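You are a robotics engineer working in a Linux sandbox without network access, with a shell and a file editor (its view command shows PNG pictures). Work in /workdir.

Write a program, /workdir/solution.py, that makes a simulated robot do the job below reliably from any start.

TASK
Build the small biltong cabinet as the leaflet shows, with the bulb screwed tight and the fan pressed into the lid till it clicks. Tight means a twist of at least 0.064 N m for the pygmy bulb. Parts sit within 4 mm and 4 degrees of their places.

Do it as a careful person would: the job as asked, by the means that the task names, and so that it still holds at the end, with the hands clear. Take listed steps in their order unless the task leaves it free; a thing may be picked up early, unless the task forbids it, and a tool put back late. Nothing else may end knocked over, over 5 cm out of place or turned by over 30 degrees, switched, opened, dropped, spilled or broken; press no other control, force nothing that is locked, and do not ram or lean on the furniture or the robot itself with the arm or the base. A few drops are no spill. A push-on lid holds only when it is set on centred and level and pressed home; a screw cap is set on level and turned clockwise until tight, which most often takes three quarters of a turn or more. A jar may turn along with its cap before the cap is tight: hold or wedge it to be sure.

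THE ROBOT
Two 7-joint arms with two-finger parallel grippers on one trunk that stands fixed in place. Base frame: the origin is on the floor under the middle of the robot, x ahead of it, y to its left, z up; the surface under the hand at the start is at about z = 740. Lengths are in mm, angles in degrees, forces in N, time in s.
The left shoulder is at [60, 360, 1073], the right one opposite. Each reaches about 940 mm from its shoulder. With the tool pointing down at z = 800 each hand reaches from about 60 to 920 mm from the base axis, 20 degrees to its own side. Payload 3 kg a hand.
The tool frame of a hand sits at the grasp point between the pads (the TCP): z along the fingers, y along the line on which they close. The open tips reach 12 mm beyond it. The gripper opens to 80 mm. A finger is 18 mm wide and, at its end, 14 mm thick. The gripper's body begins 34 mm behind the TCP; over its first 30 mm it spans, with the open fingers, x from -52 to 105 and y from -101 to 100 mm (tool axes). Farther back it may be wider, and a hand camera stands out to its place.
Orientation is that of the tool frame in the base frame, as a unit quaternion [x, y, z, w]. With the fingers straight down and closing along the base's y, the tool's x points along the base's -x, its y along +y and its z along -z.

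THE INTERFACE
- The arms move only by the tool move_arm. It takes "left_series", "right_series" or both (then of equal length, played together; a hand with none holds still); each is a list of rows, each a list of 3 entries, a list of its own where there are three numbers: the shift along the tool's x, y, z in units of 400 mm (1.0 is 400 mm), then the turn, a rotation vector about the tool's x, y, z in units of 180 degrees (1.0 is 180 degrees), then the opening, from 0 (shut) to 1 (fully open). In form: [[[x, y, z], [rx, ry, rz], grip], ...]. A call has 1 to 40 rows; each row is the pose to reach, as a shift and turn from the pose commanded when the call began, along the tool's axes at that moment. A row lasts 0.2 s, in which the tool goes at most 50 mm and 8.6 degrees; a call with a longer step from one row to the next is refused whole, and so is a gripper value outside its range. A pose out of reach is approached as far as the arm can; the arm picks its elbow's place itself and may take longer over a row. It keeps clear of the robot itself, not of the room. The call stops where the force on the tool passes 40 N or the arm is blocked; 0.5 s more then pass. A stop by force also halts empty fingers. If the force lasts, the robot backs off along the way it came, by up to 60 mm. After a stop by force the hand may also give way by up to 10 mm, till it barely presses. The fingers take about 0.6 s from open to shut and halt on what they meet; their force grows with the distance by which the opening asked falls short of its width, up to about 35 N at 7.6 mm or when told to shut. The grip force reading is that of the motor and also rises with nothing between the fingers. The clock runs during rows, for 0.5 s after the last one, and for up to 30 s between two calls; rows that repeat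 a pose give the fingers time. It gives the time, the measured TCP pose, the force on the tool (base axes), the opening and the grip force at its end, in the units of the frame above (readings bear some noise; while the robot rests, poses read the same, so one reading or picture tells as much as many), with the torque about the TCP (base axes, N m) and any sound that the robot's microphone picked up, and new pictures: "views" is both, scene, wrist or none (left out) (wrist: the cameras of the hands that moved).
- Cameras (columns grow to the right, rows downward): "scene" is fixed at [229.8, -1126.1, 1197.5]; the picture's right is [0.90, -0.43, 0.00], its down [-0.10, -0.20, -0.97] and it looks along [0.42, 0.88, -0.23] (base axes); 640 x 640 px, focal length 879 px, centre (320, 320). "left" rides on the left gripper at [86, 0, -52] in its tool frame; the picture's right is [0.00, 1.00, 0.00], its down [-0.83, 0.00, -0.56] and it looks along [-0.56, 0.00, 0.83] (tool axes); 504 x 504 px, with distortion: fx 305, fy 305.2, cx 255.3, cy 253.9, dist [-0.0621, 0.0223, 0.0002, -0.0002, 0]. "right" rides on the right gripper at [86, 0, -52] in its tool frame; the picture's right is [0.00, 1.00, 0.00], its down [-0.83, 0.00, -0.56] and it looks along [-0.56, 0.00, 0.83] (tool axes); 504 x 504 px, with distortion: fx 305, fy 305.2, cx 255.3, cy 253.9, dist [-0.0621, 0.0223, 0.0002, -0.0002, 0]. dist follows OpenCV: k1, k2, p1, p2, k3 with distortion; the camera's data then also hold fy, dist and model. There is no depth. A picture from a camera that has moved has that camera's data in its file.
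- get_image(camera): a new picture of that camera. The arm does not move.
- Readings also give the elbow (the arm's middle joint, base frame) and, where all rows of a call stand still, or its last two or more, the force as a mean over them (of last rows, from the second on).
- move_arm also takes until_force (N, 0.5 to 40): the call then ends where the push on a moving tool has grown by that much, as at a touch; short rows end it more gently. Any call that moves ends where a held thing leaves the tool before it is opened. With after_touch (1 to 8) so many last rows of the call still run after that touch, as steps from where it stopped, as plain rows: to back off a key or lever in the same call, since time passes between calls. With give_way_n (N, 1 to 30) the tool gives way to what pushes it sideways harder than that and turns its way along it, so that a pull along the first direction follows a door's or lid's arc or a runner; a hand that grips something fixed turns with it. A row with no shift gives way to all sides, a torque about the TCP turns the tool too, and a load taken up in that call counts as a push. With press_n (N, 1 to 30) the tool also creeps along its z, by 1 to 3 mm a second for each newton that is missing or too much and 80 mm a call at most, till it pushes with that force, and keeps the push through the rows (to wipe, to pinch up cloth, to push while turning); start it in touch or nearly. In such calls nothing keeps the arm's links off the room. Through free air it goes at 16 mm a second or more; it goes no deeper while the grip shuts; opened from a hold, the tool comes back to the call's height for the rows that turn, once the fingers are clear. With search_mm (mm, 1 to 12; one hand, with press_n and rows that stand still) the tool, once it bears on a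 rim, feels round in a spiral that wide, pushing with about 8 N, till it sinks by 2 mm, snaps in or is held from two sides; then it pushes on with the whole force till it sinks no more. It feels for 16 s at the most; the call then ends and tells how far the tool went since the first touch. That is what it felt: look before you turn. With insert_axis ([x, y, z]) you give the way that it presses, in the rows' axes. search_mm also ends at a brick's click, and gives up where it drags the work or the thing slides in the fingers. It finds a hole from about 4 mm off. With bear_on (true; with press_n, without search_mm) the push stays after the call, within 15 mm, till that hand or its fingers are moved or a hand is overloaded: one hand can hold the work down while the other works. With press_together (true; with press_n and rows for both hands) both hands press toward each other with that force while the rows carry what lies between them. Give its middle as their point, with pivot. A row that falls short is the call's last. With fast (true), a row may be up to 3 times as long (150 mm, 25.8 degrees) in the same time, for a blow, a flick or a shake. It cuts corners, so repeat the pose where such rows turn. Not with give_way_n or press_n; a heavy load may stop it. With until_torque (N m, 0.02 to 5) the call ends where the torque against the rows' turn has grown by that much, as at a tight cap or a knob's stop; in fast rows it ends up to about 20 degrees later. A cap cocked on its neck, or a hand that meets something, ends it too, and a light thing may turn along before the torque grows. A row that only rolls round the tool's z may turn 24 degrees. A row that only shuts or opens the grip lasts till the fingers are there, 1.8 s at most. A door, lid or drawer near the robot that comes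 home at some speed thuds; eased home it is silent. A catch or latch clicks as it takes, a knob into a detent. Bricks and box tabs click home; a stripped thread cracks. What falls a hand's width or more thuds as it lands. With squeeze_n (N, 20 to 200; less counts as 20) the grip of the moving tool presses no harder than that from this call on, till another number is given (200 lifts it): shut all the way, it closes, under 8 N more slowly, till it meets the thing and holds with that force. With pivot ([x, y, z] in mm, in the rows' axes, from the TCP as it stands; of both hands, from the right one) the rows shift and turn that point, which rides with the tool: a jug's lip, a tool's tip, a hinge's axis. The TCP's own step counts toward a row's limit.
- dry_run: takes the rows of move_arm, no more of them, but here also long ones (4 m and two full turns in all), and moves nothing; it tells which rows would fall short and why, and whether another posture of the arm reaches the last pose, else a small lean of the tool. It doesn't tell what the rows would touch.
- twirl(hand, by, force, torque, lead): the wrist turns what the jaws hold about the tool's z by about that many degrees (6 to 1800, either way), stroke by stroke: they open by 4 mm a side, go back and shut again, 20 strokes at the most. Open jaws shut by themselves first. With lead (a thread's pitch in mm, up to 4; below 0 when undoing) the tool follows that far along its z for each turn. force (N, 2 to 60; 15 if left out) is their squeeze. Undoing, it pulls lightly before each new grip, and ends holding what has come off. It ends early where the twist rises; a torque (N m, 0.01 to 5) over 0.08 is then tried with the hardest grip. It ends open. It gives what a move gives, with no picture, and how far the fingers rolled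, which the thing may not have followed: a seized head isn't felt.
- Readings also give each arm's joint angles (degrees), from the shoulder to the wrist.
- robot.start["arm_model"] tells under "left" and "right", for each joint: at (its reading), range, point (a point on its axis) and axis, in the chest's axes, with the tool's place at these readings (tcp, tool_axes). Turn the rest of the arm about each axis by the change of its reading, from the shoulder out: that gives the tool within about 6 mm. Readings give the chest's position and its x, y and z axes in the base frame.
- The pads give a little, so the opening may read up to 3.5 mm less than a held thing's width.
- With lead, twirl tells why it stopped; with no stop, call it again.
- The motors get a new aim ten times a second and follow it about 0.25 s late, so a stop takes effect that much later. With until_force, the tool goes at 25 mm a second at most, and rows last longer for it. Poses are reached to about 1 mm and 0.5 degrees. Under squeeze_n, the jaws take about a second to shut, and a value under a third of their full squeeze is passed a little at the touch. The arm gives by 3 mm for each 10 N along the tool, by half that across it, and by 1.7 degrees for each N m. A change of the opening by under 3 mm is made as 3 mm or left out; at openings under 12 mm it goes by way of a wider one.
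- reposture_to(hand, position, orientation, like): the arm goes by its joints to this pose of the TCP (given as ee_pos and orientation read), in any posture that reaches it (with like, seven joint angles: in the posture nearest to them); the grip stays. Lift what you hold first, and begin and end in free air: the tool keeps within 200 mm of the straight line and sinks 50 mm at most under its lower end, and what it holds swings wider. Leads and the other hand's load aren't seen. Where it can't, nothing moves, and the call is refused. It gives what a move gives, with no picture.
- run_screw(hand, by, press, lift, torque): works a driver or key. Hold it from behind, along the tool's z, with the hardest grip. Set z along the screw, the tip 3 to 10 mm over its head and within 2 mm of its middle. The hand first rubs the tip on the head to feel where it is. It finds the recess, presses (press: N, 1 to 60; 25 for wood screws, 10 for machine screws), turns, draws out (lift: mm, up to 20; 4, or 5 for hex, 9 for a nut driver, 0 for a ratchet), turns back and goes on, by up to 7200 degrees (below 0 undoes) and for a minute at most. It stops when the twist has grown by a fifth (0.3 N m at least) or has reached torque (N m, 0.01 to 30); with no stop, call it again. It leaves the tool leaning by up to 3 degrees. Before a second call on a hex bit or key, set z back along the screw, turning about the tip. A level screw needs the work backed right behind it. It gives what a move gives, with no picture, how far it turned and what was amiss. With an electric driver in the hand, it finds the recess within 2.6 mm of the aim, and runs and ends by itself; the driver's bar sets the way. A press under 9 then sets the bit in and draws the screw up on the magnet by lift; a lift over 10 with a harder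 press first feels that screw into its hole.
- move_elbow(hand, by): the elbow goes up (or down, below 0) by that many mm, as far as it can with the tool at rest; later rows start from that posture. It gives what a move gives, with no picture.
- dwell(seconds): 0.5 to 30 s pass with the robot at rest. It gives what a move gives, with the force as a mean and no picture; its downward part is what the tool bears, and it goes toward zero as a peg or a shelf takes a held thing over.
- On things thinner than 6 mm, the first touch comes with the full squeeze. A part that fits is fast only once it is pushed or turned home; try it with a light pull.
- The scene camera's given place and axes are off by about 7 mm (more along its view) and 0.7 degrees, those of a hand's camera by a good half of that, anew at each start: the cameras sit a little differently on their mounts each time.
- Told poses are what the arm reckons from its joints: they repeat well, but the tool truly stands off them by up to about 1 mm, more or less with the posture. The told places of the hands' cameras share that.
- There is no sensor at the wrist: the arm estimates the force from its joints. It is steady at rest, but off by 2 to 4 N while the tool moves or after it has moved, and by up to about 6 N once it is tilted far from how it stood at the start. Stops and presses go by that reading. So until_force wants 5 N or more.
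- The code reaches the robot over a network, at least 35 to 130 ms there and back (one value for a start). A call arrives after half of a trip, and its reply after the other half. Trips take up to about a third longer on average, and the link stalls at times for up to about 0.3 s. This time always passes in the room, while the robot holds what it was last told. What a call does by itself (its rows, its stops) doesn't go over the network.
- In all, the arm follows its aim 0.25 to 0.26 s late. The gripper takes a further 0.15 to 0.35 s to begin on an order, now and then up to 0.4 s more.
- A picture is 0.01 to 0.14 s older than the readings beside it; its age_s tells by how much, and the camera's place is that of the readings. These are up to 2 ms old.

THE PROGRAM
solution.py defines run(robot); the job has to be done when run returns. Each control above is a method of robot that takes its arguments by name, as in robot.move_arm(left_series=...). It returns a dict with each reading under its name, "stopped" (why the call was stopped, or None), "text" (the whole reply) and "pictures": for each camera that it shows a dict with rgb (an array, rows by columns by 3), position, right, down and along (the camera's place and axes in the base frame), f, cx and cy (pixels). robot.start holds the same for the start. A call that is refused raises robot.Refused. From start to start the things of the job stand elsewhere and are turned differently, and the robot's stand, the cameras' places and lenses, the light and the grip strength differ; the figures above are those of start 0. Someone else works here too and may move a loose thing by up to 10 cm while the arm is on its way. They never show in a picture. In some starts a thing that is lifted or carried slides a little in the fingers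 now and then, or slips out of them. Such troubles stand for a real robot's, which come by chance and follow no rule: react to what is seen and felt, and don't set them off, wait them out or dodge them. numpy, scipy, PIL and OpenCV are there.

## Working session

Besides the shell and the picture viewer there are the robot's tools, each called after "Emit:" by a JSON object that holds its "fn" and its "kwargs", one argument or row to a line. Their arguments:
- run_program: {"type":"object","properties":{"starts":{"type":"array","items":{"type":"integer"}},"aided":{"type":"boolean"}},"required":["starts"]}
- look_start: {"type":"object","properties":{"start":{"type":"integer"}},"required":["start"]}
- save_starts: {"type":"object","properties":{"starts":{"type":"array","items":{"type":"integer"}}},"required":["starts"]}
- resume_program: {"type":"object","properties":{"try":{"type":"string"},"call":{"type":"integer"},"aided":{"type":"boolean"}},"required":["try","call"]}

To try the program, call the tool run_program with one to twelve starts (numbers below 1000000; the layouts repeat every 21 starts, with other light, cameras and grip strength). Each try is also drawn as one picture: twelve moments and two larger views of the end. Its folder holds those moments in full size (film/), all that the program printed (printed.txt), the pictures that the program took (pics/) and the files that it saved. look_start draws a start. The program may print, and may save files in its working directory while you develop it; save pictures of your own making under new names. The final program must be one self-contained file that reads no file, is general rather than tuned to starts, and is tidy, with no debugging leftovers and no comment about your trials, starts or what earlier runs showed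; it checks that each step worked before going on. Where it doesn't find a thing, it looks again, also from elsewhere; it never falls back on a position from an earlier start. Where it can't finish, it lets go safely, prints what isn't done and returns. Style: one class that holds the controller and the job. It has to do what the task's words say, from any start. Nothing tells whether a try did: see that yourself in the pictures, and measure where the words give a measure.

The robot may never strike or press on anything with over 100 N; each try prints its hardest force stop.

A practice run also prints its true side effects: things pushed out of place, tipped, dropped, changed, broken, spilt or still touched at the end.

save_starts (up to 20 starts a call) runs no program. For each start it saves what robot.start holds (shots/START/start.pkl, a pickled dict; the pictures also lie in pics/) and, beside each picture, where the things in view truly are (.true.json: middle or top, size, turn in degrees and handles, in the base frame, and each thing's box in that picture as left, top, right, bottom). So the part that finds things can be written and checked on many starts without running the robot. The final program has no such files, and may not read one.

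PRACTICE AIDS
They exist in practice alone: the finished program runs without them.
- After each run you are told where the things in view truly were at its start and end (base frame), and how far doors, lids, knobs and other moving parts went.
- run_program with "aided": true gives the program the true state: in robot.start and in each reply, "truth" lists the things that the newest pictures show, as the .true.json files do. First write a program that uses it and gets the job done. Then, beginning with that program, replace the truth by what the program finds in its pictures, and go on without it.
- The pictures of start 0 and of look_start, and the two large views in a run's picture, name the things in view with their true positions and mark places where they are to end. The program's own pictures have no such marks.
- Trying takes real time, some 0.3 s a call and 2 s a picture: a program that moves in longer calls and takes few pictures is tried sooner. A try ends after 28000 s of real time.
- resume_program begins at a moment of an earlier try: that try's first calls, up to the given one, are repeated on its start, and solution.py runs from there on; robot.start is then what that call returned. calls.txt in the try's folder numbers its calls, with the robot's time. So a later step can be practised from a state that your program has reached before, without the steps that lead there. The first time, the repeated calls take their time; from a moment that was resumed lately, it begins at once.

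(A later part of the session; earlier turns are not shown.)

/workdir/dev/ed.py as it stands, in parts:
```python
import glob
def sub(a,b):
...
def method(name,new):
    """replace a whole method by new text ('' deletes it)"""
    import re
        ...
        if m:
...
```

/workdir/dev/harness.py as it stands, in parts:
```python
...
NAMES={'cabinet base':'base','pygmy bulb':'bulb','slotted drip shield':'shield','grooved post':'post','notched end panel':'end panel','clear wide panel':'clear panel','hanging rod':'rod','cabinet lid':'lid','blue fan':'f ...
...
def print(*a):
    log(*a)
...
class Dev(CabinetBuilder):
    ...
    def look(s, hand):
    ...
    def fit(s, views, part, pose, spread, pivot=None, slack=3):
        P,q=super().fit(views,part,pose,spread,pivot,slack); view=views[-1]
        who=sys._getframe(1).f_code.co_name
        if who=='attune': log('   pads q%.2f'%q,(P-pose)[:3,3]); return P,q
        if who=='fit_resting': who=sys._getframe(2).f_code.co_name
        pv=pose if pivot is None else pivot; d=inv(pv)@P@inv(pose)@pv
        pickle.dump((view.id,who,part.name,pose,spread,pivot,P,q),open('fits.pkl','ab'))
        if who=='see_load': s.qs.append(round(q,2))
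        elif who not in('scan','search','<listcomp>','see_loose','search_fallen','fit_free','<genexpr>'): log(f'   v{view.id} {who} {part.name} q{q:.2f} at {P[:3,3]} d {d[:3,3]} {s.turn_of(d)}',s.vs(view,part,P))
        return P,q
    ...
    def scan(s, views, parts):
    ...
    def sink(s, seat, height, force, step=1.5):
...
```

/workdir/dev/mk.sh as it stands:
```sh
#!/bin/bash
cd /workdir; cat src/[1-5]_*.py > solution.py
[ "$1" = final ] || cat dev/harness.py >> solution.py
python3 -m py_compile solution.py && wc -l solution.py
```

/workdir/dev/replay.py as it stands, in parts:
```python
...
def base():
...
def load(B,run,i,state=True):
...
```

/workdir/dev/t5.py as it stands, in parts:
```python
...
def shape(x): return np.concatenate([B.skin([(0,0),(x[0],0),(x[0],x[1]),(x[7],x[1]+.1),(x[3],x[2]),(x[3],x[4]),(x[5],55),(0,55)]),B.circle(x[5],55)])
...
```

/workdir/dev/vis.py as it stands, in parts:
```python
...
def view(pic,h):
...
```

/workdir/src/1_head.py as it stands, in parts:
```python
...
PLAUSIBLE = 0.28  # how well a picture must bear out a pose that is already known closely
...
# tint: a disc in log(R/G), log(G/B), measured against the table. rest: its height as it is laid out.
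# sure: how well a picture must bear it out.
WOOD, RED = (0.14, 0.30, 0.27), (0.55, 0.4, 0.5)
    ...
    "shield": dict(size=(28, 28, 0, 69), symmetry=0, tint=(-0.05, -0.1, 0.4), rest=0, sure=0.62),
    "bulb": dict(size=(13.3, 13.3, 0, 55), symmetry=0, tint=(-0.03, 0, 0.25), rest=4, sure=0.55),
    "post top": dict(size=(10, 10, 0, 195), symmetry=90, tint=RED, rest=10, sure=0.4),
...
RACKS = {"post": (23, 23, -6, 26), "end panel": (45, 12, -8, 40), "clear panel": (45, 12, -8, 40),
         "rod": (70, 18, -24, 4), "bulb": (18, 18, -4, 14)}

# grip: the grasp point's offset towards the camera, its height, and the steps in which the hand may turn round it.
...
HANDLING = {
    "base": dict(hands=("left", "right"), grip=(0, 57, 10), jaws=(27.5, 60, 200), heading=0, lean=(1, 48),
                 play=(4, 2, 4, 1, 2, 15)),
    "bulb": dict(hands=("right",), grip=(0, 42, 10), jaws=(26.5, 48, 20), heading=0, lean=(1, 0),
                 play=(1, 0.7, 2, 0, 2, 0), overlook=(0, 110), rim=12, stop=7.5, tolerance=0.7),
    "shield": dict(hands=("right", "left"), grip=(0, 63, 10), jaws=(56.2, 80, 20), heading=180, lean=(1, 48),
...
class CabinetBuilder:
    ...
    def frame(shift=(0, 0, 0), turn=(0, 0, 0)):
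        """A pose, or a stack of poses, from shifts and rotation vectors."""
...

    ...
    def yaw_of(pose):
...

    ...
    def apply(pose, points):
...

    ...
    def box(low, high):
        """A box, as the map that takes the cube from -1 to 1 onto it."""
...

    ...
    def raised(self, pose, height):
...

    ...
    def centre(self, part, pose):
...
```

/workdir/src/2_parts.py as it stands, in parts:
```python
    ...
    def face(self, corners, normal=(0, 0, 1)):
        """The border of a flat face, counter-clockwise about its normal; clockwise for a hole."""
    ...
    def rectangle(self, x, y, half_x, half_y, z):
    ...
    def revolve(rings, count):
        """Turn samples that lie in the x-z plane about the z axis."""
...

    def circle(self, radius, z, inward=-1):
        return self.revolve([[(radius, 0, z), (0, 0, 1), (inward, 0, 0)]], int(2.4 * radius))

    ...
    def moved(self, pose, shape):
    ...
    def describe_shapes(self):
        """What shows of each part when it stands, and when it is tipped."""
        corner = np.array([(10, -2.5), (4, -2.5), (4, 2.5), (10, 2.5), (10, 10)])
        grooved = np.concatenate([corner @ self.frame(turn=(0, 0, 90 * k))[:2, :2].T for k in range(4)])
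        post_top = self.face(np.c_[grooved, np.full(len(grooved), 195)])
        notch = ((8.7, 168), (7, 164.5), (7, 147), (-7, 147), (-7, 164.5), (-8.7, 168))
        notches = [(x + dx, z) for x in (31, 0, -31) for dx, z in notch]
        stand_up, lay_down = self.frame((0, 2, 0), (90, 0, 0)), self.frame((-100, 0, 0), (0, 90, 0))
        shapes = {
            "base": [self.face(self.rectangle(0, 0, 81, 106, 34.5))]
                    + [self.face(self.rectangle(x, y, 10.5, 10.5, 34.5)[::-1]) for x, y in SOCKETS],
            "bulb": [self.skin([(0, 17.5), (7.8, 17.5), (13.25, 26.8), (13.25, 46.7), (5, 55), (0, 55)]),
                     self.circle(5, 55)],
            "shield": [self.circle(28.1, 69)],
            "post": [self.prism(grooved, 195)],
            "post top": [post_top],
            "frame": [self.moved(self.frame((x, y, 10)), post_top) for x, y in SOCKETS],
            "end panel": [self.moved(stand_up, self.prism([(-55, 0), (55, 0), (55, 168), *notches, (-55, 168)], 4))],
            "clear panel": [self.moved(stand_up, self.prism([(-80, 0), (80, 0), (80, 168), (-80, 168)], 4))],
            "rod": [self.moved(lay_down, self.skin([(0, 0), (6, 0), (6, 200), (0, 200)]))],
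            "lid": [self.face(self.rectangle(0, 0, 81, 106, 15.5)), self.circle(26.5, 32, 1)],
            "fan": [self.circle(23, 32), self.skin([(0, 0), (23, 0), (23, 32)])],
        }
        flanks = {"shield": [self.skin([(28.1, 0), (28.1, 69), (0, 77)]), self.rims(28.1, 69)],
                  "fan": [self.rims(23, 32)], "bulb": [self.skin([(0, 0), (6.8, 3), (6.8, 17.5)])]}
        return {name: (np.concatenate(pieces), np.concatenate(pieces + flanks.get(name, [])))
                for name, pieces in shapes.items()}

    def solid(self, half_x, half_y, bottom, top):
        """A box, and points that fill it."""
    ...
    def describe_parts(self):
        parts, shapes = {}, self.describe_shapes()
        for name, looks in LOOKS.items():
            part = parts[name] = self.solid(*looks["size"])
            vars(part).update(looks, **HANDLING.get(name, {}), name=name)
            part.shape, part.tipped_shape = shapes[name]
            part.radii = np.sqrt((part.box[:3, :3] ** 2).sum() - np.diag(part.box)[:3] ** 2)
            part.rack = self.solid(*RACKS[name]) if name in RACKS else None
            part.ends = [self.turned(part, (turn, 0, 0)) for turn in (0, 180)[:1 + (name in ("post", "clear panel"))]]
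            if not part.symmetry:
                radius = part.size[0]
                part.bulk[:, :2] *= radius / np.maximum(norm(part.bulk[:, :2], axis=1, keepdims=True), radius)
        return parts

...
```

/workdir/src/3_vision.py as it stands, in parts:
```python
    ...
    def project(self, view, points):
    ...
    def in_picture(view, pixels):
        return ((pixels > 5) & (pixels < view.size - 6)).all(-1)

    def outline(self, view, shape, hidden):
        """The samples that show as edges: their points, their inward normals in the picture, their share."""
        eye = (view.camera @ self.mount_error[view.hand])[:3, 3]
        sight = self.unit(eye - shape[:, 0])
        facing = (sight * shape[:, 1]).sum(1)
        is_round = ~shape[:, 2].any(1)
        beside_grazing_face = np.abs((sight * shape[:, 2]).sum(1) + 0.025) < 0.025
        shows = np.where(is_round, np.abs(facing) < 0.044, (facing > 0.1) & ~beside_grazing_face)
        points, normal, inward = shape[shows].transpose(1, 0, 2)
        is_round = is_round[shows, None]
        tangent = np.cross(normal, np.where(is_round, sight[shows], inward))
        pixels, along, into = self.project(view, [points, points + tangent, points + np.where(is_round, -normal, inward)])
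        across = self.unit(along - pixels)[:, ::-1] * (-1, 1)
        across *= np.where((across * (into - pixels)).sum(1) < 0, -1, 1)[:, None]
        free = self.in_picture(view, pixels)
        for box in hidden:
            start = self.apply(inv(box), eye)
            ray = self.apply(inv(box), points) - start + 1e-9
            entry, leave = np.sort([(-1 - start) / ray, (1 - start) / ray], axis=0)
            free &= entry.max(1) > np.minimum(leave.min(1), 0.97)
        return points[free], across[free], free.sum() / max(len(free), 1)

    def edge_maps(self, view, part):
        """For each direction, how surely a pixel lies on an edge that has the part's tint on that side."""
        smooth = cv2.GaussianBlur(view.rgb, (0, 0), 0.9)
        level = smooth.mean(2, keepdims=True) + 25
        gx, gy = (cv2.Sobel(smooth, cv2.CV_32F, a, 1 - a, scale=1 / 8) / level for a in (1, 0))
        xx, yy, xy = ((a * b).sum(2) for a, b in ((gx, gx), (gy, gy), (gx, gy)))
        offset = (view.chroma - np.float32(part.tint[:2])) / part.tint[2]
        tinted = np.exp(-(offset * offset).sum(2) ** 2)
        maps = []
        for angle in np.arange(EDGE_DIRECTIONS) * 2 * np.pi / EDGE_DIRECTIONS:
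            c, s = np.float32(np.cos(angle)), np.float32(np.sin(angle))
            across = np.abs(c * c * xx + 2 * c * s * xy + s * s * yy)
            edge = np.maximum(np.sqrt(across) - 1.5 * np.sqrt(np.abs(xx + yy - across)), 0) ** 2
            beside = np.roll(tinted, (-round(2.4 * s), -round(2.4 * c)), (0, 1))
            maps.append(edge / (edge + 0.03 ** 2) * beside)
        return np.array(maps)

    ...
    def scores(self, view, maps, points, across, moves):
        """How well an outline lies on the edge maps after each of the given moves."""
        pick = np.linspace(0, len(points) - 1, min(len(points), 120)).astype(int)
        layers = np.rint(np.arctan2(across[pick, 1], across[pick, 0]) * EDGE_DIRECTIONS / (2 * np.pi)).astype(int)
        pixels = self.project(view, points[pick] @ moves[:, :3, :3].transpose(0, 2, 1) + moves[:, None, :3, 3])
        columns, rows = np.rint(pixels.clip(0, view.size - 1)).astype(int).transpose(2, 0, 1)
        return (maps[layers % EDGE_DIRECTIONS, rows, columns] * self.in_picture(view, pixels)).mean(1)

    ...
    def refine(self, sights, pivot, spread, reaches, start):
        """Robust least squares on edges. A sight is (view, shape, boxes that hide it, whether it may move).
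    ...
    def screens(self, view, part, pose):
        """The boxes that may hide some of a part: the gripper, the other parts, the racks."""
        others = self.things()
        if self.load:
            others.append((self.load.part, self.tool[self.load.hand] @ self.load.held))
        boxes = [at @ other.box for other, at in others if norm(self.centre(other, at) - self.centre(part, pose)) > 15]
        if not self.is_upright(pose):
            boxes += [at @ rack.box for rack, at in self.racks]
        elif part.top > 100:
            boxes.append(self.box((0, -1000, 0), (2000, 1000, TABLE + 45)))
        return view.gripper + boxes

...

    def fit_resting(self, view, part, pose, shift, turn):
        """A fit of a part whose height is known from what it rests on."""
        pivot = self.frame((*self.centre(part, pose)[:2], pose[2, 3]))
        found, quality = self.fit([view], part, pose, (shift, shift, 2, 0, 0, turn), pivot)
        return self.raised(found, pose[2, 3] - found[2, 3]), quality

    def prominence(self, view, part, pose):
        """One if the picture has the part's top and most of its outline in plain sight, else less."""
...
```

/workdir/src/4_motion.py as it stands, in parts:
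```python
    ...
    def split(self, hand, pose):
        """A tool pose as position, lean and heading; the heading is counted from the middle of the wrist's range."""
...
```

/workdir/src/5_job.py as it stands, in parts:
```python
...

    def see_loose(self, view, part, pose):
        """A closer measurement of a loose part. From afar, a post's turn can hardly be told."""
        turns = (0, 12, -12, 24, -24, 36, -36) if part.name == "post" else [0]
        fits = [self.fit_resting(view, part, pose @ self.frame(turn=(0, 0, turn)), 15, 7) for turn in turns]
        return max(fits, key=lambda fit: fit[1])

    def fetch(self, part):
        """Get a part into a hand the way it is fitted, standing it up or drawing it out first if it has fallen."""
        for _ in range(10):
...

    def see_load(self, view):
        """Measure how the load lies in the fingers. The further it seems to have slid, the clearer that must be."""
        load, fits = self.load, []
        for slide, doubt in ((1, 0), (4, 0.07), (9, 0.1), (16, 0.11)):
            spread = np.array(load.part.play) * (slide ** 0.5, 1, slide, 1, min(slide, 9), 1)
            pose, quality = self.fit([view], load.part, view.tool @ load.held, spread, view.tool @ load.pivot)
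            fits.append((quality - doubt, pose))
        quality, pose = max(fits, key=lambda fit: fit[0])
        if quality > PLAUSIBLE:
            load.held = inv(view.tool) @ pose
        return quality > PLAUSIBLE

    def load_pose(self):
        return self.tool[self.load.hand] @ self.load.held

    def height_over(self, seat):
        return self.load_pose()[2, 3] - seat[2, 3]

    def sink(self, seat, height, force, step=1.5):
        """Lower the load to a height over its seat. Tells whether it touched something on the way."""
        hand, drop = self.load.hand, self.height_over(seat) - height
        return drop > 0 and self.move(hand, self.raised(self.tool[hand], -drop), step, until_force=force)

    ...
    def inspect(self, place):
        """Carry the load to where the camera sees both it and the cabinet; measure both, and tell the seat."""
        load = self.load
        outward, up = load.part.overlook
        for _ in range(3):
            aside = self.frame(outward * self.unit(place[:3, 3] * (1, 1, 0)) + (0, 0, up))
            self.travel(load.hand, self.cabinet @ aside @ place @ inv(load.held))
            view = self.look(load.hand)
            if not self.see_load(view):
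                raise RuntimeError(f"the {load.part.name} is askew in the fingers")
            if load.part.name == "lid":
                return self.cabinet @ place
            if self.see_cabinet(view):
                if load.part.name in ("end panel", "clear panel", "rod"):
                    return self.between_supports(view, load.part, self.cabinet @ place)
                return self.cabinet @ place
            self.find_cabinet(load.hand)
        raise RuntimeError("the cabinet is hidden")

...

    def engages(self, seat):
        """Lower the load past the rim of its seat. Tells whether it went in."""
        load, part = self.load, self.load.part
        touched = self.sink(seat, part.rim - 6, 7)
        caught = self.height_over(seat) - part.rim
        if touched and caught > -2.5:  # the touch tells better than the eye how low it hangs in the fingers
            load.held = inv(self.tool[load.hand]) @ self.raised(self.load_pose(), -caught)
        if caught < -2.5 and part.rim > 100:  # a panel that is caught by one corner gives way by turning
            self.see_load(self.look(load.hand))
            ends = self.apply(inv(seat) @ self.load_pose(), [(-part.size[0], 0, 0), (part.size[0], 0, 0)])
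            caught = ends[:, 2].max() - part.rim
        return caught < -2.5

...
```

```bash
cd /workdir; python3 - <<'E'
import pickle,numpy as np
st=pickle.load(open('shots/0/start.pkl','rb'))
for h in('left','right'):
    m=st['arm_model'][h]
    print(h,{k:(v if k not in('joints',) else '') for k,v in m.items()} if isinstance(m,dict) else '')
    for j in (m['joints'] if isinstance(m,dict) and 'joints' in m else []): print('  ',j)
E
cat runs/030_start22/log.txt | cut -c1-420 | head -12
```

```text
left {'at': [-51.05, -21.8, -4.23, 142.57, -1.96, 59.27, -53.95], 'range': [[-164.0, 164.0], [-99.0, 99.0], [-164.0, 164.0], [6.0, 174.0], [-164.0, 164.0], [-33.0, 179.0], [-209.0, 119.0]], 'point': [[60.0, 360.0, 0.0], [60.0, 360.0, 0.0], [-13.8, 268.7, 293.4], [29.5, 332.0, 324.0], [245.9, 634.6, 198.1], [245.9, 634.6, 198.1], [297.4, 705.8, 91.0]], 'axis': [[0.0, 0.0, -1.0], [-0.7776, 0.6287, 0.0], [0.2335, 0.2888, -0.9285], [-0.8185, 0.5738, -0.0274], [-0.5044, -0.6952, 0.5122], [-0.8086, 0.5883, 0.0021], [0.0025, -0.0001, 1.0]], 'slides': [False, False, False, False, False, False, False], 'tcp': [297.1, 705.8, -9.0], 'tool_axes': [[-1.0, -0.0002, 0.0025], [-0.0002, 1.0, 0.0001], [-0.0025, 0.0001, -1.0]]}
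right {'at': [21.98, -4.01, 5.42, 125.56, 0.42, 58.43, 27.11], 'range': [[-164.0, 164.0], [-99.0, 99.0], [-164.0, 164.0], [6.0, 174.0], [-164.0, 164.0], [-33.0, 179.0], [-209.0, 119.0]], 'point': [[60.0, -360.0, 0.0], [60.0, -360.0, 0.0], [39.5, -368.3, 315.2], [112.6, -330.4, 321.0], [441.8, -160.8, 190.2], [441.8, -160.8, 190.2], [520.2, -120.7, 83.2]], 'axis': [[0.0, 0.0, 1.0], [-0.3743, 0.9273, 0.0], [-0.0648, -0.0261, 0.9976], [-0.4599, 0.8879, -0.0066], [0.7581, 0.3888, -0.5236], [-0.4565, 0.8897, -0.0003], [0.0002, -0.0003, -1.0]], 'slides': [False, False, False, False, False, False, False], 'tcp': [520.2, -120.7, -16.8], 'tool_axes': [[-1.0, -0.001, -0.0002], [-0.001, 1.0, -0.0003], [0.0002, -0.0003, -1.0]]}
[-163.6, -76.5, 93.2, 44.8, 81.3, 90.8, 61.0] [378.9, 351.9, 1141.9] [852.6, 506.9, 1012.0]
   grasp clear panel left [870.8 508.6 893.5  -0.   -7.   89.8] cost 40 over 0
   [2] SHORT move_arm [850.9, 506.7, 1023.7] [-163.1, -75.6, 92.9, 45.6, 81.1, 91.1, 60.6] t: 809.9 left_ee_pos: [850.9, 506.7, 1023.7] left_orientation: [-0.703, 0.708, -0.046, 0.049] left_ft_force: [1.0, 0.5, -1.6] left_ft_torque: [-0.2, 0.17, 0.0] left_gripper_width: 28.1 left_finger_force: 0.1 left_joint angles: [-163.1, -75.6, 92.9, 45.6, 81.1,
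   [3] SHORT move_arm [850.9, 506.8, 1023.6] [-163.1, -75.6, 92.9, 45.6, 81.1, 91.1, 60.6] t: 811.1 left_ee_pos: [850.9, 506.8, 1023.6] left_orientation: [-0.703, 0.708, -0.046, 0.049] left_ft_force: [1.0, 0.5, -1.7] left_ft_torque: [-0.2, 0.16, -0.02] left_gripper_width: 28.1 left_finger_force: 0.1 left_joint angles: [-163.1, -75.6, 92.9, 45.6, 81.
   [4] SHORT move_arm [850.9, 506.8, 1023.5] [-163.8, -75.7, 92.9, 44.3, 80.9, 91.6, 61.7] t: 812.4 left_ee_pos: [850.9, 506.8, 1023.5] left_orientation: [0.706, -0.705, 0.041, -0.047] left_ft_force: [-0.8, -0.5, -1.6] left_ft_torque: [-0.1, -0.11, 0.05] left_gripper_width: 28.1 left_finger_force: 0.0 left_joint angles: [-163.8, -75.7, 92.9, 44.3, 8
   [5] SHORT move_arm [852.3, 507.6, 1016.9] [-163.8, -76.0, 93.5, 44.8, 81.4, 91.0, 60.9] t: 813.8 left_ee_pos: [852.3, 507.6, 1016.9] left_orientation: [-0.703, 0.708, -0.048, 0.045] left_ft_force: [0.5, -1.3, -0.8] left_ft_torque: [0.01, 0.13, 0.03] left_gripper_width: 28.1 left_finger_force: 0.1 left_joint angles: [-163.8, -76.0, 93.5, 44.8, 81.
   [6] SHORT move_arm [853.0, 507.9, 1012.5] [-163.8, -78.0, 89.8, 44.7, 85.3, 92.1, 60.9] t: 815.1 left_ee_pos: [853.0, 507.9, 1012.5] left_orientation: [-0.704, 0.707, -0.046, 0.046] left_ft_force: [-0.2, -0.1, -0.3] left_ft_torque: [-0.12, 0.01, -0.08] left_gripper_width: 28.1 left_finger_force: 0.0 left_joint angles: [-163.8, -78.0, 89.8, 44.7, 
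   v1 see_loose clear panel q0.46 at [869.5 554.7 748. ] d [-1.5  1.1  0. ] [ 0.  -0.   0.3] err [-0.5 -0.3  0. ] tilt 0 dyaw 0.1
   [10] SHORT move_arm [860.7, 508.4, 954.8] [-163.6, -82.2, 92.0, 45.4, 86.2, 87.5, 61.0] t: 821.5 left_ee_pos: [860.7, 508.4, 954.8] left_orientation: [-0.705, 0.706, -0.042, 0.047] left_ft_force: [-0.1, 1.0, -0.3] left_ft_torque: [-0.25, 0.12, 0.29] left_gripper_width: 28.1 left_finger_force: 0.1 left_joint angles: [-163.6, -82.2, 92.0, 45.4, 86.
   [11] SHORT move_arm [863.4, 506.7, 932.5] [-164.2, -86.3, 87.3, 44.4, 92.8, 88.2, 61.5] t: 823.5 left_ee_pos: [863.4, 506.7, 932.5] left_orientation: [0.706, -0.706, 0.044, -0.044] left_ft_force: [-0.4, -0.2, -0.2] left_ft_torque: [-0.08, -0.04, 0.17] left_gripper_width: 28.1 left_finger_force: 0.1 left_joint angles: [-164.2, -86.3, 87.3, 44.4, 9
   [12] SHORT move_arm [854.8, 507.5, 996.8] [-163.9, -78.4, 92.2, 44.6, 83.7, 90.5, 61.4] t: 825.1 left_ee_pos: [854.8, 507.5, 996.8] left_orientation: [0.706, -0.705, 0.044, -0.044] left_ft_force: [-0.5, -0.3, -1.3] left_ft_torque: [-0.2, -0.03, 0.07] left_gripper_width: 28.1 left_finger_force: 0.1 left_joint angles: [-163.9, -78.4, 92.2, 44.6, 83
   [13] SHORT move_arm [854.3, 506.6, 1003.2] [-164.1, -77.9, 92.0, 44.1, 83.5, 91.0, 61.6] t: 826.4 left_ee_pos: [854.3, 506.6, 1003.2] left_orientation: [0.706, -0.706, 0.044, -0.044] left_ft_force: [-0.5, -0.7, -2.7] left_ft_torque: [-0.06, -0.18, 0.16] left_gripper_width: 28.1 left_finger_force: 0.1 left_joint angles: [-164.1, -77.9, 92.0, 44.1, 
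```

```bash
cd /workdir/dev; cat t1.py | head -20; cat > t25.py <<'E'
from replay import *
import sys,time,resource,cProfile,pstats
run=sys.argv[1]; B=base(); V=[load(B,run,i) for i in range(1,6)]
def f(): B.scan(V,[B.parts[n] for n in HANDLING])
t=time.process_time()
if len(sys.argv)>2: cProfile.run('f()','/tmp/p'); pstats.Stats('/tmp/p').sort_stats('tottime').print_stats(9)
else: f()
print(run,round(time.process_time()-t),'s',resource.getrusage(0).ru_maxrss//1024,'MB',len(B.loose),*[f'{p.name}({P[0,3]:.0f},{P[1,3]:.0f})' for p,P in B.loose])
E
cd ..; dev/mk.sh final; cd dev; python3 t25.py 029_start27 p | cut -c1-330 | tail -16
```

```text
import sys,glob,pickle,json,time,numpy as np,cv2
from types import SimpleNamespace as NS
np.set_printoptions(precision=2,suppress=True,linewidth=200)
exec(''.join(open(f).read() for f in sorted(glob.glob('/workdir/src/[1-5]_*.py'))))
NAMES={'cabinet base':'base','pygmy bulb':'bulb','slotted drip shield':'shield','grooved post':'post','notched end panel':'end panel','clear wide panel':'clear panel','hanging rod':'rod','cabinet lid':'lid','blue fan':'fan'}
def fake(st): return NS(start=st,get_image=lambda camera:{'pictures':st['pictures']})
if __name__=='__main__':
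  h=sys.argv[1]; names=sys.argv[2].split(',')
  for s in map(int,sys.argv[3:]):
    st=pickle.load(open(f'/workdir/shots/{s}/start.pkl','rb')); B=CabinetBuilder(fake(st)); v=B.look(h)
    T=json.load(open(f'/workdir/shots/{s}/pics/000_scene.true.json'))['things']
    for n in names:
        p=B.parts[n]; t0=time.time(); tr=[t for t in T if NAMES.get(t['name'])==n]
        F=B.search(v,p,B.frame((0,0,p.rest)),len(tr)); out=[]
        for P,q in F:
            d=min((P[:2,3]-t['centre'][:2] for t in tr),key=np.linalg.norm)
            out.append('%s%.2f(%.0f,%.0f)'%('*' if np.linalg.norm(d)<12 else '',q,*(d if np.linalg.norm(d)<12 else P[:2,3])))
        print(s,n,'%.1fs'%(time.time()-t0),' '.join(out))
1370 solution.py
   Ordered by: internal time
   List reduced from 192 to 9 due to restriction <9>

   ncalls  tottime  percall  cumtime  percall filename:lineno(function)
   654202   14.899    0.000   14.899    0.000 {method 'reduce' of 'numpy.ufunc' objects}
    52336   12.530    0.000   46.143    0.001 <string>:406(scores)
    94259   10.890    0.000   21.813    0.000 <string>:344(project)
   409303    6.930    0.000    7.135    0.000 <string>:141(apply)
    28263    6.564    0.000   29.319    0.001 <string>:357(outline)
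   149934    4.338    0.000    4.338    0.000 {method 'sort' of 'numpy.ndarray' objects}
    28523    3.870    0.000    3.870    0.000 <string>:233(moved)
    83339    2.885    0.000   10.051    0.000 <string>:353(in_picture)


029_start27 89 s 404 MB 16 fan(788,-19) clear panel(810,556) shield(873,-30) bulb(670,18) post(736,355) clear panel(870,556) post(738,418) base(793,182) lid(858,-199) rod(729,-154) end panel(689,556) rod(695,-151) rod(661,-151) post(792,356) post(792,416) end panel(748,556)
```

```bash
cd /workdir; cp -r src src_029; cat > dev/p5.py <<'E'
from ed import *
# memory and speed
sub("""        return ((pixels > 5) & (pixels < view.size - 6)).all(-1)""","""        inside = (pixels > 5) & (pixels < view.size - 6)
        return inside[..., 0] & inside[..., 1]""")
sub("""            start = self.apply(inv(box), eye)
            ray = self.apply(inv(box), points) - start + 1e-9
            entry, leave = np.sort([(-1 - start) / ray, (1 - start) / ray], axis=0)
            free &= entry.max(1) > np.minimum(leave.min(1), 0.97)""","""            to_box = inv(box)
            start, ray = self.apply(to_box, eye)[:, None], to_box[:3, :3] @ (points - eye).T + 1e-9
            walls = (-1 - start) / ray, (1 - start) / ray
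            free &= np.minimum(*walls).max(0) > np.maximum(*walls).min(0, initial=0.97)""")
sub("""            maps.append(edge / (edge + 0.03 ** 2) * beside)
        return np.array(maps)""","""            maps.append(255 * edge / (edge + 0.03 ** 2) * beside)
        return np.rint(maps).astype(np.uint8)""")
sub("* self.in_picture(view, pixels)).mean(1)","* self.in_picture(view, pixels)).mean(1) / 255")
sub("""        pixels = self.project(view, points[pick] @ moves[:, :3, :3].transpose(0, 2, 1) + moves[:, None, :3, 3])""",
    """        pixels = self.project(view, (moves[:, :3] @ np.c_[points[pick], np.ones(len(pick))].T).transpose(0, 2, 1))""")
# bosses
sub('''# sure: how well a picture must bear it out.''','''# sure: how well a picture must bear it out. A boss on a plate is given by its size.''')
sub('''"rod": (70, 18, -24, 4), "bulb": (18, 18, -4, 14)}''','''"rod": (70, 18, -24, 4), "bulb": (18, 18, -4, 14)}
BOSSES = {"base": (14, 14, 34.5, 57), "lid": (21, 21, 15.5, 32)}''')
sub('''# sure: how well a picture must bear it out. A boss on a plate is given by its size.''','''# sure: how well a picture must bear it out.''')
sub("""            if not part.symmetry:
                radius""","""            if name in BOSSES:
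                part.bulk = np.r_[part.bulk, self.solid(*BOSSES[name]).bulk]
            if not part.symmetry:
                radius""")
# lid collar
sub('''"lid": [self.face(self.rectangle(0, 0, 81, 106, 15.5)), self.circle(26.5, 32, 1)],''',
    '''"lid": [self.face(self.rectangle(0, 0, 81, 106, 15.5)), self.revolve(collar, 64)],''')
sub("""        shapes = {
""","""        collar = [[(26.5, 0, 32), (-1, 0, 0.1), (1, 0, 0)], [(26.5, 0, 15.5), (1, 0, 0), (0, 0, -1)]]
        shapes = {
""")
sub("""    def circle(self, radius, z, inward=-1):
        return self.revolve([[(radius, 0, z), (0, 0, 1), (inward, 0, 0)]], int(2.4 * radius))""","""    def circle(self, radius, z):
        return self.revolve([[(radius, 0, z), (0, 0, 1), (-1, 0, 0)]], max(32, int(2.4 * radius)))""")
sub("tint=(-0.03, 0, 0.25)","tint=(-0.06, -0.08, 0.34)")
# fits
method('fit_resting','''
    def fit_resting(self, view, part, pose, shift, turn):
        """A fit of a part whose height is known from what it rests on. The shift may be a pair: along it and across."""
        pivot = self.frame((*self.centre(part, pose)[:2], pose[2, 3]), (0, 0, self.yaw_of(pose)))
        found, quality = self.fit([view], part, pose, (*np.broadcast_to(shift, 2), 2, 0, 0, turn), pivot)
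        return self.raised(found, pose[2, 3] - found[2, 3]), quality
''')
method('see_loose','''
    def see_loose(self, view, part, pose):
        """A closer measurement of a loose part. From afar, a post's turn can hardly be told; nor edge on, a panel's end."""
        turns = (0, 12, -12, 24, -24, 36, -36) if part.name == "post" else [0]
        shift = (2.5 if "panel" in part.name else 15, 15)
        fits = [self.fit_resting(view, part, pose @ self.frame(turn=(0, 0, turn)), shift, 7) for turn in turns]
        return max(fits, key=lambda fit: fit[1])
''')
method('see_load','''
    def see_load(self, view):
        """Measure how the load lies in the fingers. The further it seems to have slid down, the clearer that must be."""
        load, fits = self.load, []
        for slide, leeway, doubt in ((0, 1, 0), (5, 2.5, 0.07), (19, 5, 0.12)):
            spread = np.array(load.part.play) * (1, 1, leeway, 1, leeway ** ("panel" not in load.part.name), 1)
            pose, quality = self.fit([view], load.part, self.raised(view.tool @ load.held, -slide), spread, view.tool @ load.pivot)
            fits.append((quality - doubt, pose))
        quality, pose = max(fits, key=lambda fit: fit[0])
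        if quality > PLAUSIBLE:
            load.held = inv(view.tool) @ pose
        return quality > PLAUSIBLE

    def has_swung(self, view):
        """Whether a held panel has turned in the fingers. Seen edge on, only the taper of its long edges tells."""
        load, spread = self.load, np.r_[0, 0.5, 0, 0.2, 15, 0.3, np.zeros(6)]
        edges = self.moved(view.tool @ load.held, load.part.shape[np.abs(load.part.shape[:, 2, 1]) > 0.9])
        x = self.refine([(view, edges, view.gripper, True)], view.tool @ load.pivot, spread, (4, 3, 2, 2, 1.5, 1.5), np.zeros(12))
        if abs(x[4]) > 2.8:
            load.held = load.pivot @ self.frame(turn=(0, x[4], 0)) @ inv(load.pivot) @ load.held
        return abs(x[4]) > 2.8
''')
method('engages','''
    def engages(self, seat):
        """Lower the load past the rim of its seat. Tells whether it went in."""
        load, part, is_panel = self.load, self.load.part, "panel" in self.load.part.name
        touched = self.sink(seat, part.rim - 6 - 3 * is_panel, 7)
        caught = self.height_over(seat) - part.rim
        if touched and caught > -2.5:  # the touch tells better than the eye how low it hangs in the fingers
            load.held = inv(self.tool[load.hand]) @ self.raised(self.load_pose(), -caught)
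        if is_panel and self.has_swung(self.look(load.hand)):  # caught by one corner, it gives way without a push
            return False
        return caught < -2.5
''')
sub("""            if not self.see_load(view):
                raise RuntimeError(f"the {load.part.name} is askew in the fingers")""","""            if not self.see_load(view) and load.part.name == "bulb":
                raise RuntimeError("the bulb is askew in the fingers")""")
E
cd dev; python3 p5.py; python3 t25.py 029_start27 p | cut -c1-330 | tail -13
cat > t26.py <<'E'
from replay import *
import glob,sys,collections
B=base(); names=sys.argv[1].split(','); slides=[float(x) for x in sys.argv[2].split(',')]
runs=[r.split('/')[-1] for r in sorted(glob.glob('/workdir/runs/02[569]_start*'))]
for name in names:
  R=collections.defaultdict(list); Q=[]
  for run in runs:
    try: ids=sorted({f[0] for f in fits(run) if f[1]=='see_load' and f[2]==name})
    except FileNotFoundError: continue
    seen=[]
    for i in ids:
        v=load(B,run,i); L=B.load
        if not hasattr(L,'pivot') or any(np.allclose(L.pivot,p) and np.allclose(L.origin,o) for p,o in seen): continue
        seen.append((L.pivot,L.origin)); held=L.held.copy(); part=L.part
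        tr=[t for t in v.truth or [] if NAMES.get(t['name'])==name]
        if not tr or len(seen)>3: continue
        zc={'base':28.5,'lid':16,'shield':38.5}.get(name,part.box[2,3])
        for s in slides:
            L.held=inv(v.tool)@B.raised(v.tool@held,s); ok=B.see_load(v); P=v.tool@L.held; c=B.apply(P,(0,0,zc))
            t=min(tr,key=lambda t:norm(c-t['centre'])); e=c-t['centre']; q=B.quality([v],part,P)
            if s==0: Q.append(q)
            bad=norm(e[:2])>2.6 or abs(e[2])>3.2 or not ok; R[s].append(bad)
            if bad and (s==0 or len(sys.argv)>3): print('  ',run,i,s,ok,e.round(1),'tilt',t['tilt'],'q%.2f'%q)
  print(name,'q',np.percentile(Q,[0,10,50]).round(2),{s:f'{sum(b)}/{len(b)}' for s,b in R.items()})
E
(python3 t26.py bulb,lid,fan,shield,rod 0,4,8,15,25 > /tmp/a.txt &  python3 t26.py "post,clear panel,end panel,base" 0,4,8,15,25 > /tmp/b.txt; wait); cat /tmp/a.txt /tmp/b.txt
```

```text
   ncalls  tottime  percall  cumtime  percall filename:lineno(function)
    93382   10.371    0.000   19.456    0.000 <string>:348(project)
    51922    8.495    0.000   33.945    0.001 <string>:411(scores)
    27886    6.100    0.000   17.951    0.001 <string>:362(outline)
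   563928    5.227    0.000    5.227    0.000 {method 'reduce' of 'numpy.ufunc' objects}
   256519    4.477    0.000    4.648    0.000 <string>:142(apply)
    28144    3.848    0.000    3.848    0.000 <string>:234(moved)
    82546    3.107    0.000    3.107    0.000 <string>:357(in_picture)
   280146    2.392    0.000    2.392    0.000 <string>:350(<genexpr>)


029_start27 65 s 278 MB 16 fan(788,-19) clear panel(810,556) shield(873,-30) post(736,355) clear panel(870,556) lid(857,-198) post(738,418) base(793,182) bulb(670,18) rod(729,-147) end panel(689,556) rod(695,-151) rod(661,-151) post(806,352) post(792,416) end panel(748,556)
   029_start31 37 0.0 False [ 2736.9 -9069.4 60903.4] tilt 50 q0.18
   029_start31 40 0.0 False [ 2736.8 -9069.  60903.4] tilt 50 q0.19
bulb q [0.18 0.69 0.78] {0.0: '2/35', 4.0: '2/35', 8.0: '3/35', 15.0: '35/35', 25.0: '34/35'}
   026_start18 82 0.0 True [ -2.4  -0.4 -21.1] tilt 0 q0.17
lid q [0.17 0.45 0.53] {0.0: '1/16', 4.0: '0/16', 8.0: '1/16', 15.0: '16/16', 25.0: '16/16'}
fan q [0.65 0.67 0.7 ] {0.0: '0/39', 4.0: '0/39', 8.0: '0/39', 15.0: '0/39', 25.0: '0/39'}
   025_start3 30 0.0 False [-0.9  2.  41.3] tilt 0 q0.04
shield q [0.04 0.83 0.89] {0.0: '1/29', 4.0: '1/29', 8.0: '1/29', 15.0: '13/29', 25.0: '29/29'}
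   025_start5 73 0.0 False [ 0.6  0.5 10.1] tilt 14 q0.24
   025_start5 78 0.0 True [ -0.6  -2.  -29.9] tilt 9 q0.40
   026_start2 65 0.0 True [  0.7  -0.2 -26.2] tilt 8 q0.53
   029_start36 64 0.0 True [ -0.8   0.9 -19.2] tilt 10 q0.45
   029_start36 67 0.0 True [  0.   -0.1 -15.8] tilt 9 q0.14
rod q [0.14 0.31 0.42] {0.0: '5/48', 4.0: '16/48', 8.0: '40/48', 15.0: '46/48', 25.0: '39/48'}
   025_start11 39 0.0 True [  3.6   0.8 -18.9] tilt 0 q0.47
   025_start2 36 0.0 True [-3.2  0.5 -1.6] tilt 1 q0.73
post q [0.47 0.59 0.75] {0.0: '2/72', 4.0: '35/72', 8.0: '70/72', 15.0: '66/72', 25.0: '72/72'}
   029_start22 64 0.0 True [ -0.4 -13.9   0.7] tilt 0 q0.44
   029_start38 56 0.0 True [ 0.  -1.2 17.3] tilt 0 q0.49
clear panel q [0.43 0.47 0.55] {0.0: '2/42', 4.0: '15/42', 8.0: '29/42', 15.0: '39/42', 25.0: '41/42'}
end panel q [0.61 0.67 0.74] {0.0: '0/43', 4.0: '10/43', 8.0: '17/43', 15.0: '37/43', 25.0: '42/43'}
   026_start15 11 0.0 True [-3.6 -1.3  0.1] tilt 1 q0.72
   026_start18 8 0.0 True [ -1.9  -0.2 -18.8] tilt 1 q0.18
   029_start38 8 0.0 True [ -1.3  -0.6 -17.4] tilt 0 q0.20
base q [0.18 0.57 0.67] {0.0: '3/31', 4.0: '6/31', 8.0: '5/31', 15.0: '20/31', 25.0: '31/31'}
```

```bash
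cd /workdir/dev; python3 - <<'E'
from ed import *
sub("""        if self.load:
            others.append((self.load.part, self.tool[self.load.hand] @ self.load.held))""","""        if self.load and self.load.part is not part:
            others.append((self.load.part, self.load_pose()))""")
E
cat > t27.py <<'E'
from replay import *
import glob,sys,collections
B=base(); names=sys.argv[1].split(','); slides=[0,4,8,15,25]
runs=[r.split('/')[-1] for r in sorted(glob.glob('/workdir/runs/02[569]_start*'))]
for name in names:
  R=collections.defaultdict(list)
  for run in runs:
    try: ids=sorted({f[0] for f in fits(run) if f[1]=='see_load' and f[2]==name})
    except FileNotFoundError: continue
    seen=[]
    for i in ids:
        v=load(B,run,i); L=B.load
        if not hasattr(L,'pivot') or any(np.allclose(L.pivot,p) and np.allclose(L.origin,o) for p,o in seen): continue
        seen.append((L.pivot,L.origin)); held=L.held.copy(); part=L.part
        tr=[t for t in v.truth or [] if NAMES.get(t['name'])==name]
        if not tr or len(seen)>2: continue
        zc={'base':28.5,'lid':16,'shield':38.5}.get(name,part.box[2,3])
        def err(P):
            c=B.apply(P,(0,0,zc)); return c-min(tr,key=lambda t:norm(c-t['centre']))['centre']
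        if norm(err(v.tool@held))>4: continue
        for s in slides:
            row=[]
            for slide,leeway in ((0,1),(5,2.5),(19,5)):
                spread=np.array(part.play)*(1,1,leeway,1,leeway**('panel' not in name),1)
                P,q=B.fit([v],part,B.raised(v.tool@held,s-slide),spread,v.tool@L.pivot); row.append((q,*err(P)))
            R[s].append(row)
  pickle.dump(dict(R),open(f'/tmp/sl_{name}.pkl','wb'))
  for s,A in R.items():
    A=np.array(A); k={0:0,4:1,8:1,15:2,25:2}[s]; bad=(norm(A[:,k,1:3],axis=1)>2.6)|(abs(A[:,k,3])>3.2)
    if s==0:
        f=lambda j:np.sort((A[:,j,0]-A[:,0,0])[abs(A[:,j,3])>3.2])[::-1][:3].round(2)
        print(name,len(A),'bad',bad.sum(),'q',np.percentile(A[:,0,0],[0,10,50]).round(2),'false gains t2',f(1),'t3',f(2))
    else: print('   ',s,'bad',bad.sum(),'gain',np.percentile(A[:,k,0]-A[:,0,0],[0,10,50,90]).round(2),'tier1 xy err',np.percentile(norm(A[:,0,1:3],axis=1),[50,90]).round(1))
E
(python3 t27.py bulb,lid,fan,shield,rod > /tmp/a.txt &  python3 t27.py "post,clear panel,end panel,base" > /tmp/b.txt; wait); cat /tmp/a.txt /tmp/b.txt
```

```text
bulb 31 bad 0 q [0.69 0.73 0.78] false gains t2 [] t3 [-0.33 -0.35 -0.37]
    4 bad 0 gain [-0.01 -0.    0.34  0.57] tier1 xy err [1.1 2.6]
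    8 bad 0 gain [0.45 0.51 0.66 0.71] tier1 xy err [0.9 1.5]
    15 bad 0 gain [0.44 0.5  0.66 0.74] tier1 xy err [0.9 1.7]
    25 bad 0 gain [0.31 0.58 0.68 0.73] tier1 xy err [0.9 1.7]
lid 15 bad 0 q [0.41 0.49 0.53] false gains t2 [] t3 [-0.17 -0.18 -0.19]
    4 bad 0 gain [-0.    0.01  0.15  0.21] tier1 xy err [0.8 1.4]
    8 bad 0 gain [0.12 0.14 0.25 0.33] tier1 xy err [1.3 2. ]
    15 bad 0 gain [0.17 0.19 0.3  0.35] tier1 xy err [1.1 1.5]
    25 bad 0 gain [0.15 0.22 0.39 0.47] tier1 xy err [1.  2.7]
fan 39 bad 0 q [0.65 0.67 0.7 ] false gains t2 [] t3 [-0.3  -0.33 -0.34]
    4 bad 0 gain [0.16 0.19 0.28 0.36] tier1 xy err [0.7 1.3]
    8 bad 0 gain [0.35 0.37 0.44 0.5 ] tier1 xy err [0.7 1.3]
    15 bad 0 gain [0.37 0.41 0.44 0.55] tier1 xy err [0.6 1.1]
    25 bad 0 gain [0.11 0.44 0.51 0.56] tier1 xy err [1.  2.6]
shield 27 bad 0 q [0.79 0.84 0.9 ] false gains t2 [] t3 [-0.37 -0.49 -0.5 ]
    4 bad 0 gain [-0.02 -0.01  0.    0.01] tier1 xy err [0.8 1.3]
    8 bad 0 gain [0.02 0.35 0.47 0.54] tier1 xy err [1.1 2.1]
    15 bad 0 gain [0.49 0.56 0.64 0.73] tier1 xy err [1.3 2.6]
    25 bad 0 gain [0.58 0.61 0.69 0.78] tier1 xy err [1.5 2.9]
rod 31 bad 0 q [0.23 0.29 0.4 ] false gains t2 [-0.04] t3 [0.2  0.15 0.06]
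    4 bad 1 gain [-0.15 -0.06  0.    0.04] tier1 xy err [0.6 1.7]
    8 bad 0 gain [-0.35  0.    0.07  0.18] tier1 xy err [1.2 2.1]
    15 bad 2 gain [-0.24  0.02  0.19  0.26] tier1 xy err [1.9 2.8]
    25 bad 1 gain [-0.03  0.05  0.24  0.35] tier1 xy err [2.4 3.5]
post 47 bad 0 q [0.52 0.57 0.75] false gains t2 [ 0.   -0.03 -0.04] t3 [-0.02 -0.06 -0.06]
    4 bad 5 gain [-0.29 -0.27 -0.15 -0.03] tier1 xy err [0.6 1. ]
    8 bad 0 gain [-0.28 -0.22 -0.13  0.01] tier1 xy err [0.7 1.3]
    15 bad 17 gain [-0.24 -0.22 -0.11  0.07] tier1 xy err [1.5 2.4]
    25 bad 1 gain [-0.34 -0.21 -0.1   0.01] tier1 xy err [0.8 1.6]
clear panel 37 bad 0 q [0.43 0.47 0.55] false gains t2 [] t3 [ 0.01 -0.01 -0.03]
    4 bad 1 gain [-0.03 -0.01  0.03  0.1 ] tier1 xy err [0.5 1.1]
    8 bad 3 gain [-0.01  0.01  0.04  0.11] tier1 xy err [0.8 1.2]
    15 bad 0 gain [-0.1  -0.02  0.06  0.15] tier1 xy err [1.6 2.6]
    25 bad 5 gain [-0.06 -0.02  0.04  0.09] tier1 xy err [1.1 4.4]
end panel 43 bad 0 q [0.61 0.67 0.75] false gains t2 [ 0.   -0.01 -0.02] t3 [-0.01 -0.1  -0.1 ]
    4 bad 0 gain [-0.02 -0.    0.05  0.11] tier1 xy err [0.6 1.3]
    8 bad 0 gain [-0.04  0.02  0.09  0.15] tier1 xy err [1.  1.6]
    15 bad 4 gain [-0.11 -0.08  0.03  0.13] tier1 xy err [2.  2.7]
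    25 bad 0 gain [-0.1  -0.06 -0.01  0.06] tier1 xy err [3.6 4.3]
base 30 bad 1 q [0.52 0.58 0.67] false gains t2 [] t3 []
    4 bad 1 gain [-0.17 -0.01  0.    0.21] tier1 xy err [0.8 3. ]
    8 bad 2 gain [0.12 0.16 0.32 0.49] tier1 xy err [1.9 3.8]
    15 bad 1 gain [-0.04  0.24  0.44  0.61] tier1 xy err [1.2 2.6]
    25 bad 3 gain [-0.13  0.47  0.64  0.77] tier1 xy err [0.9 2.1]
```

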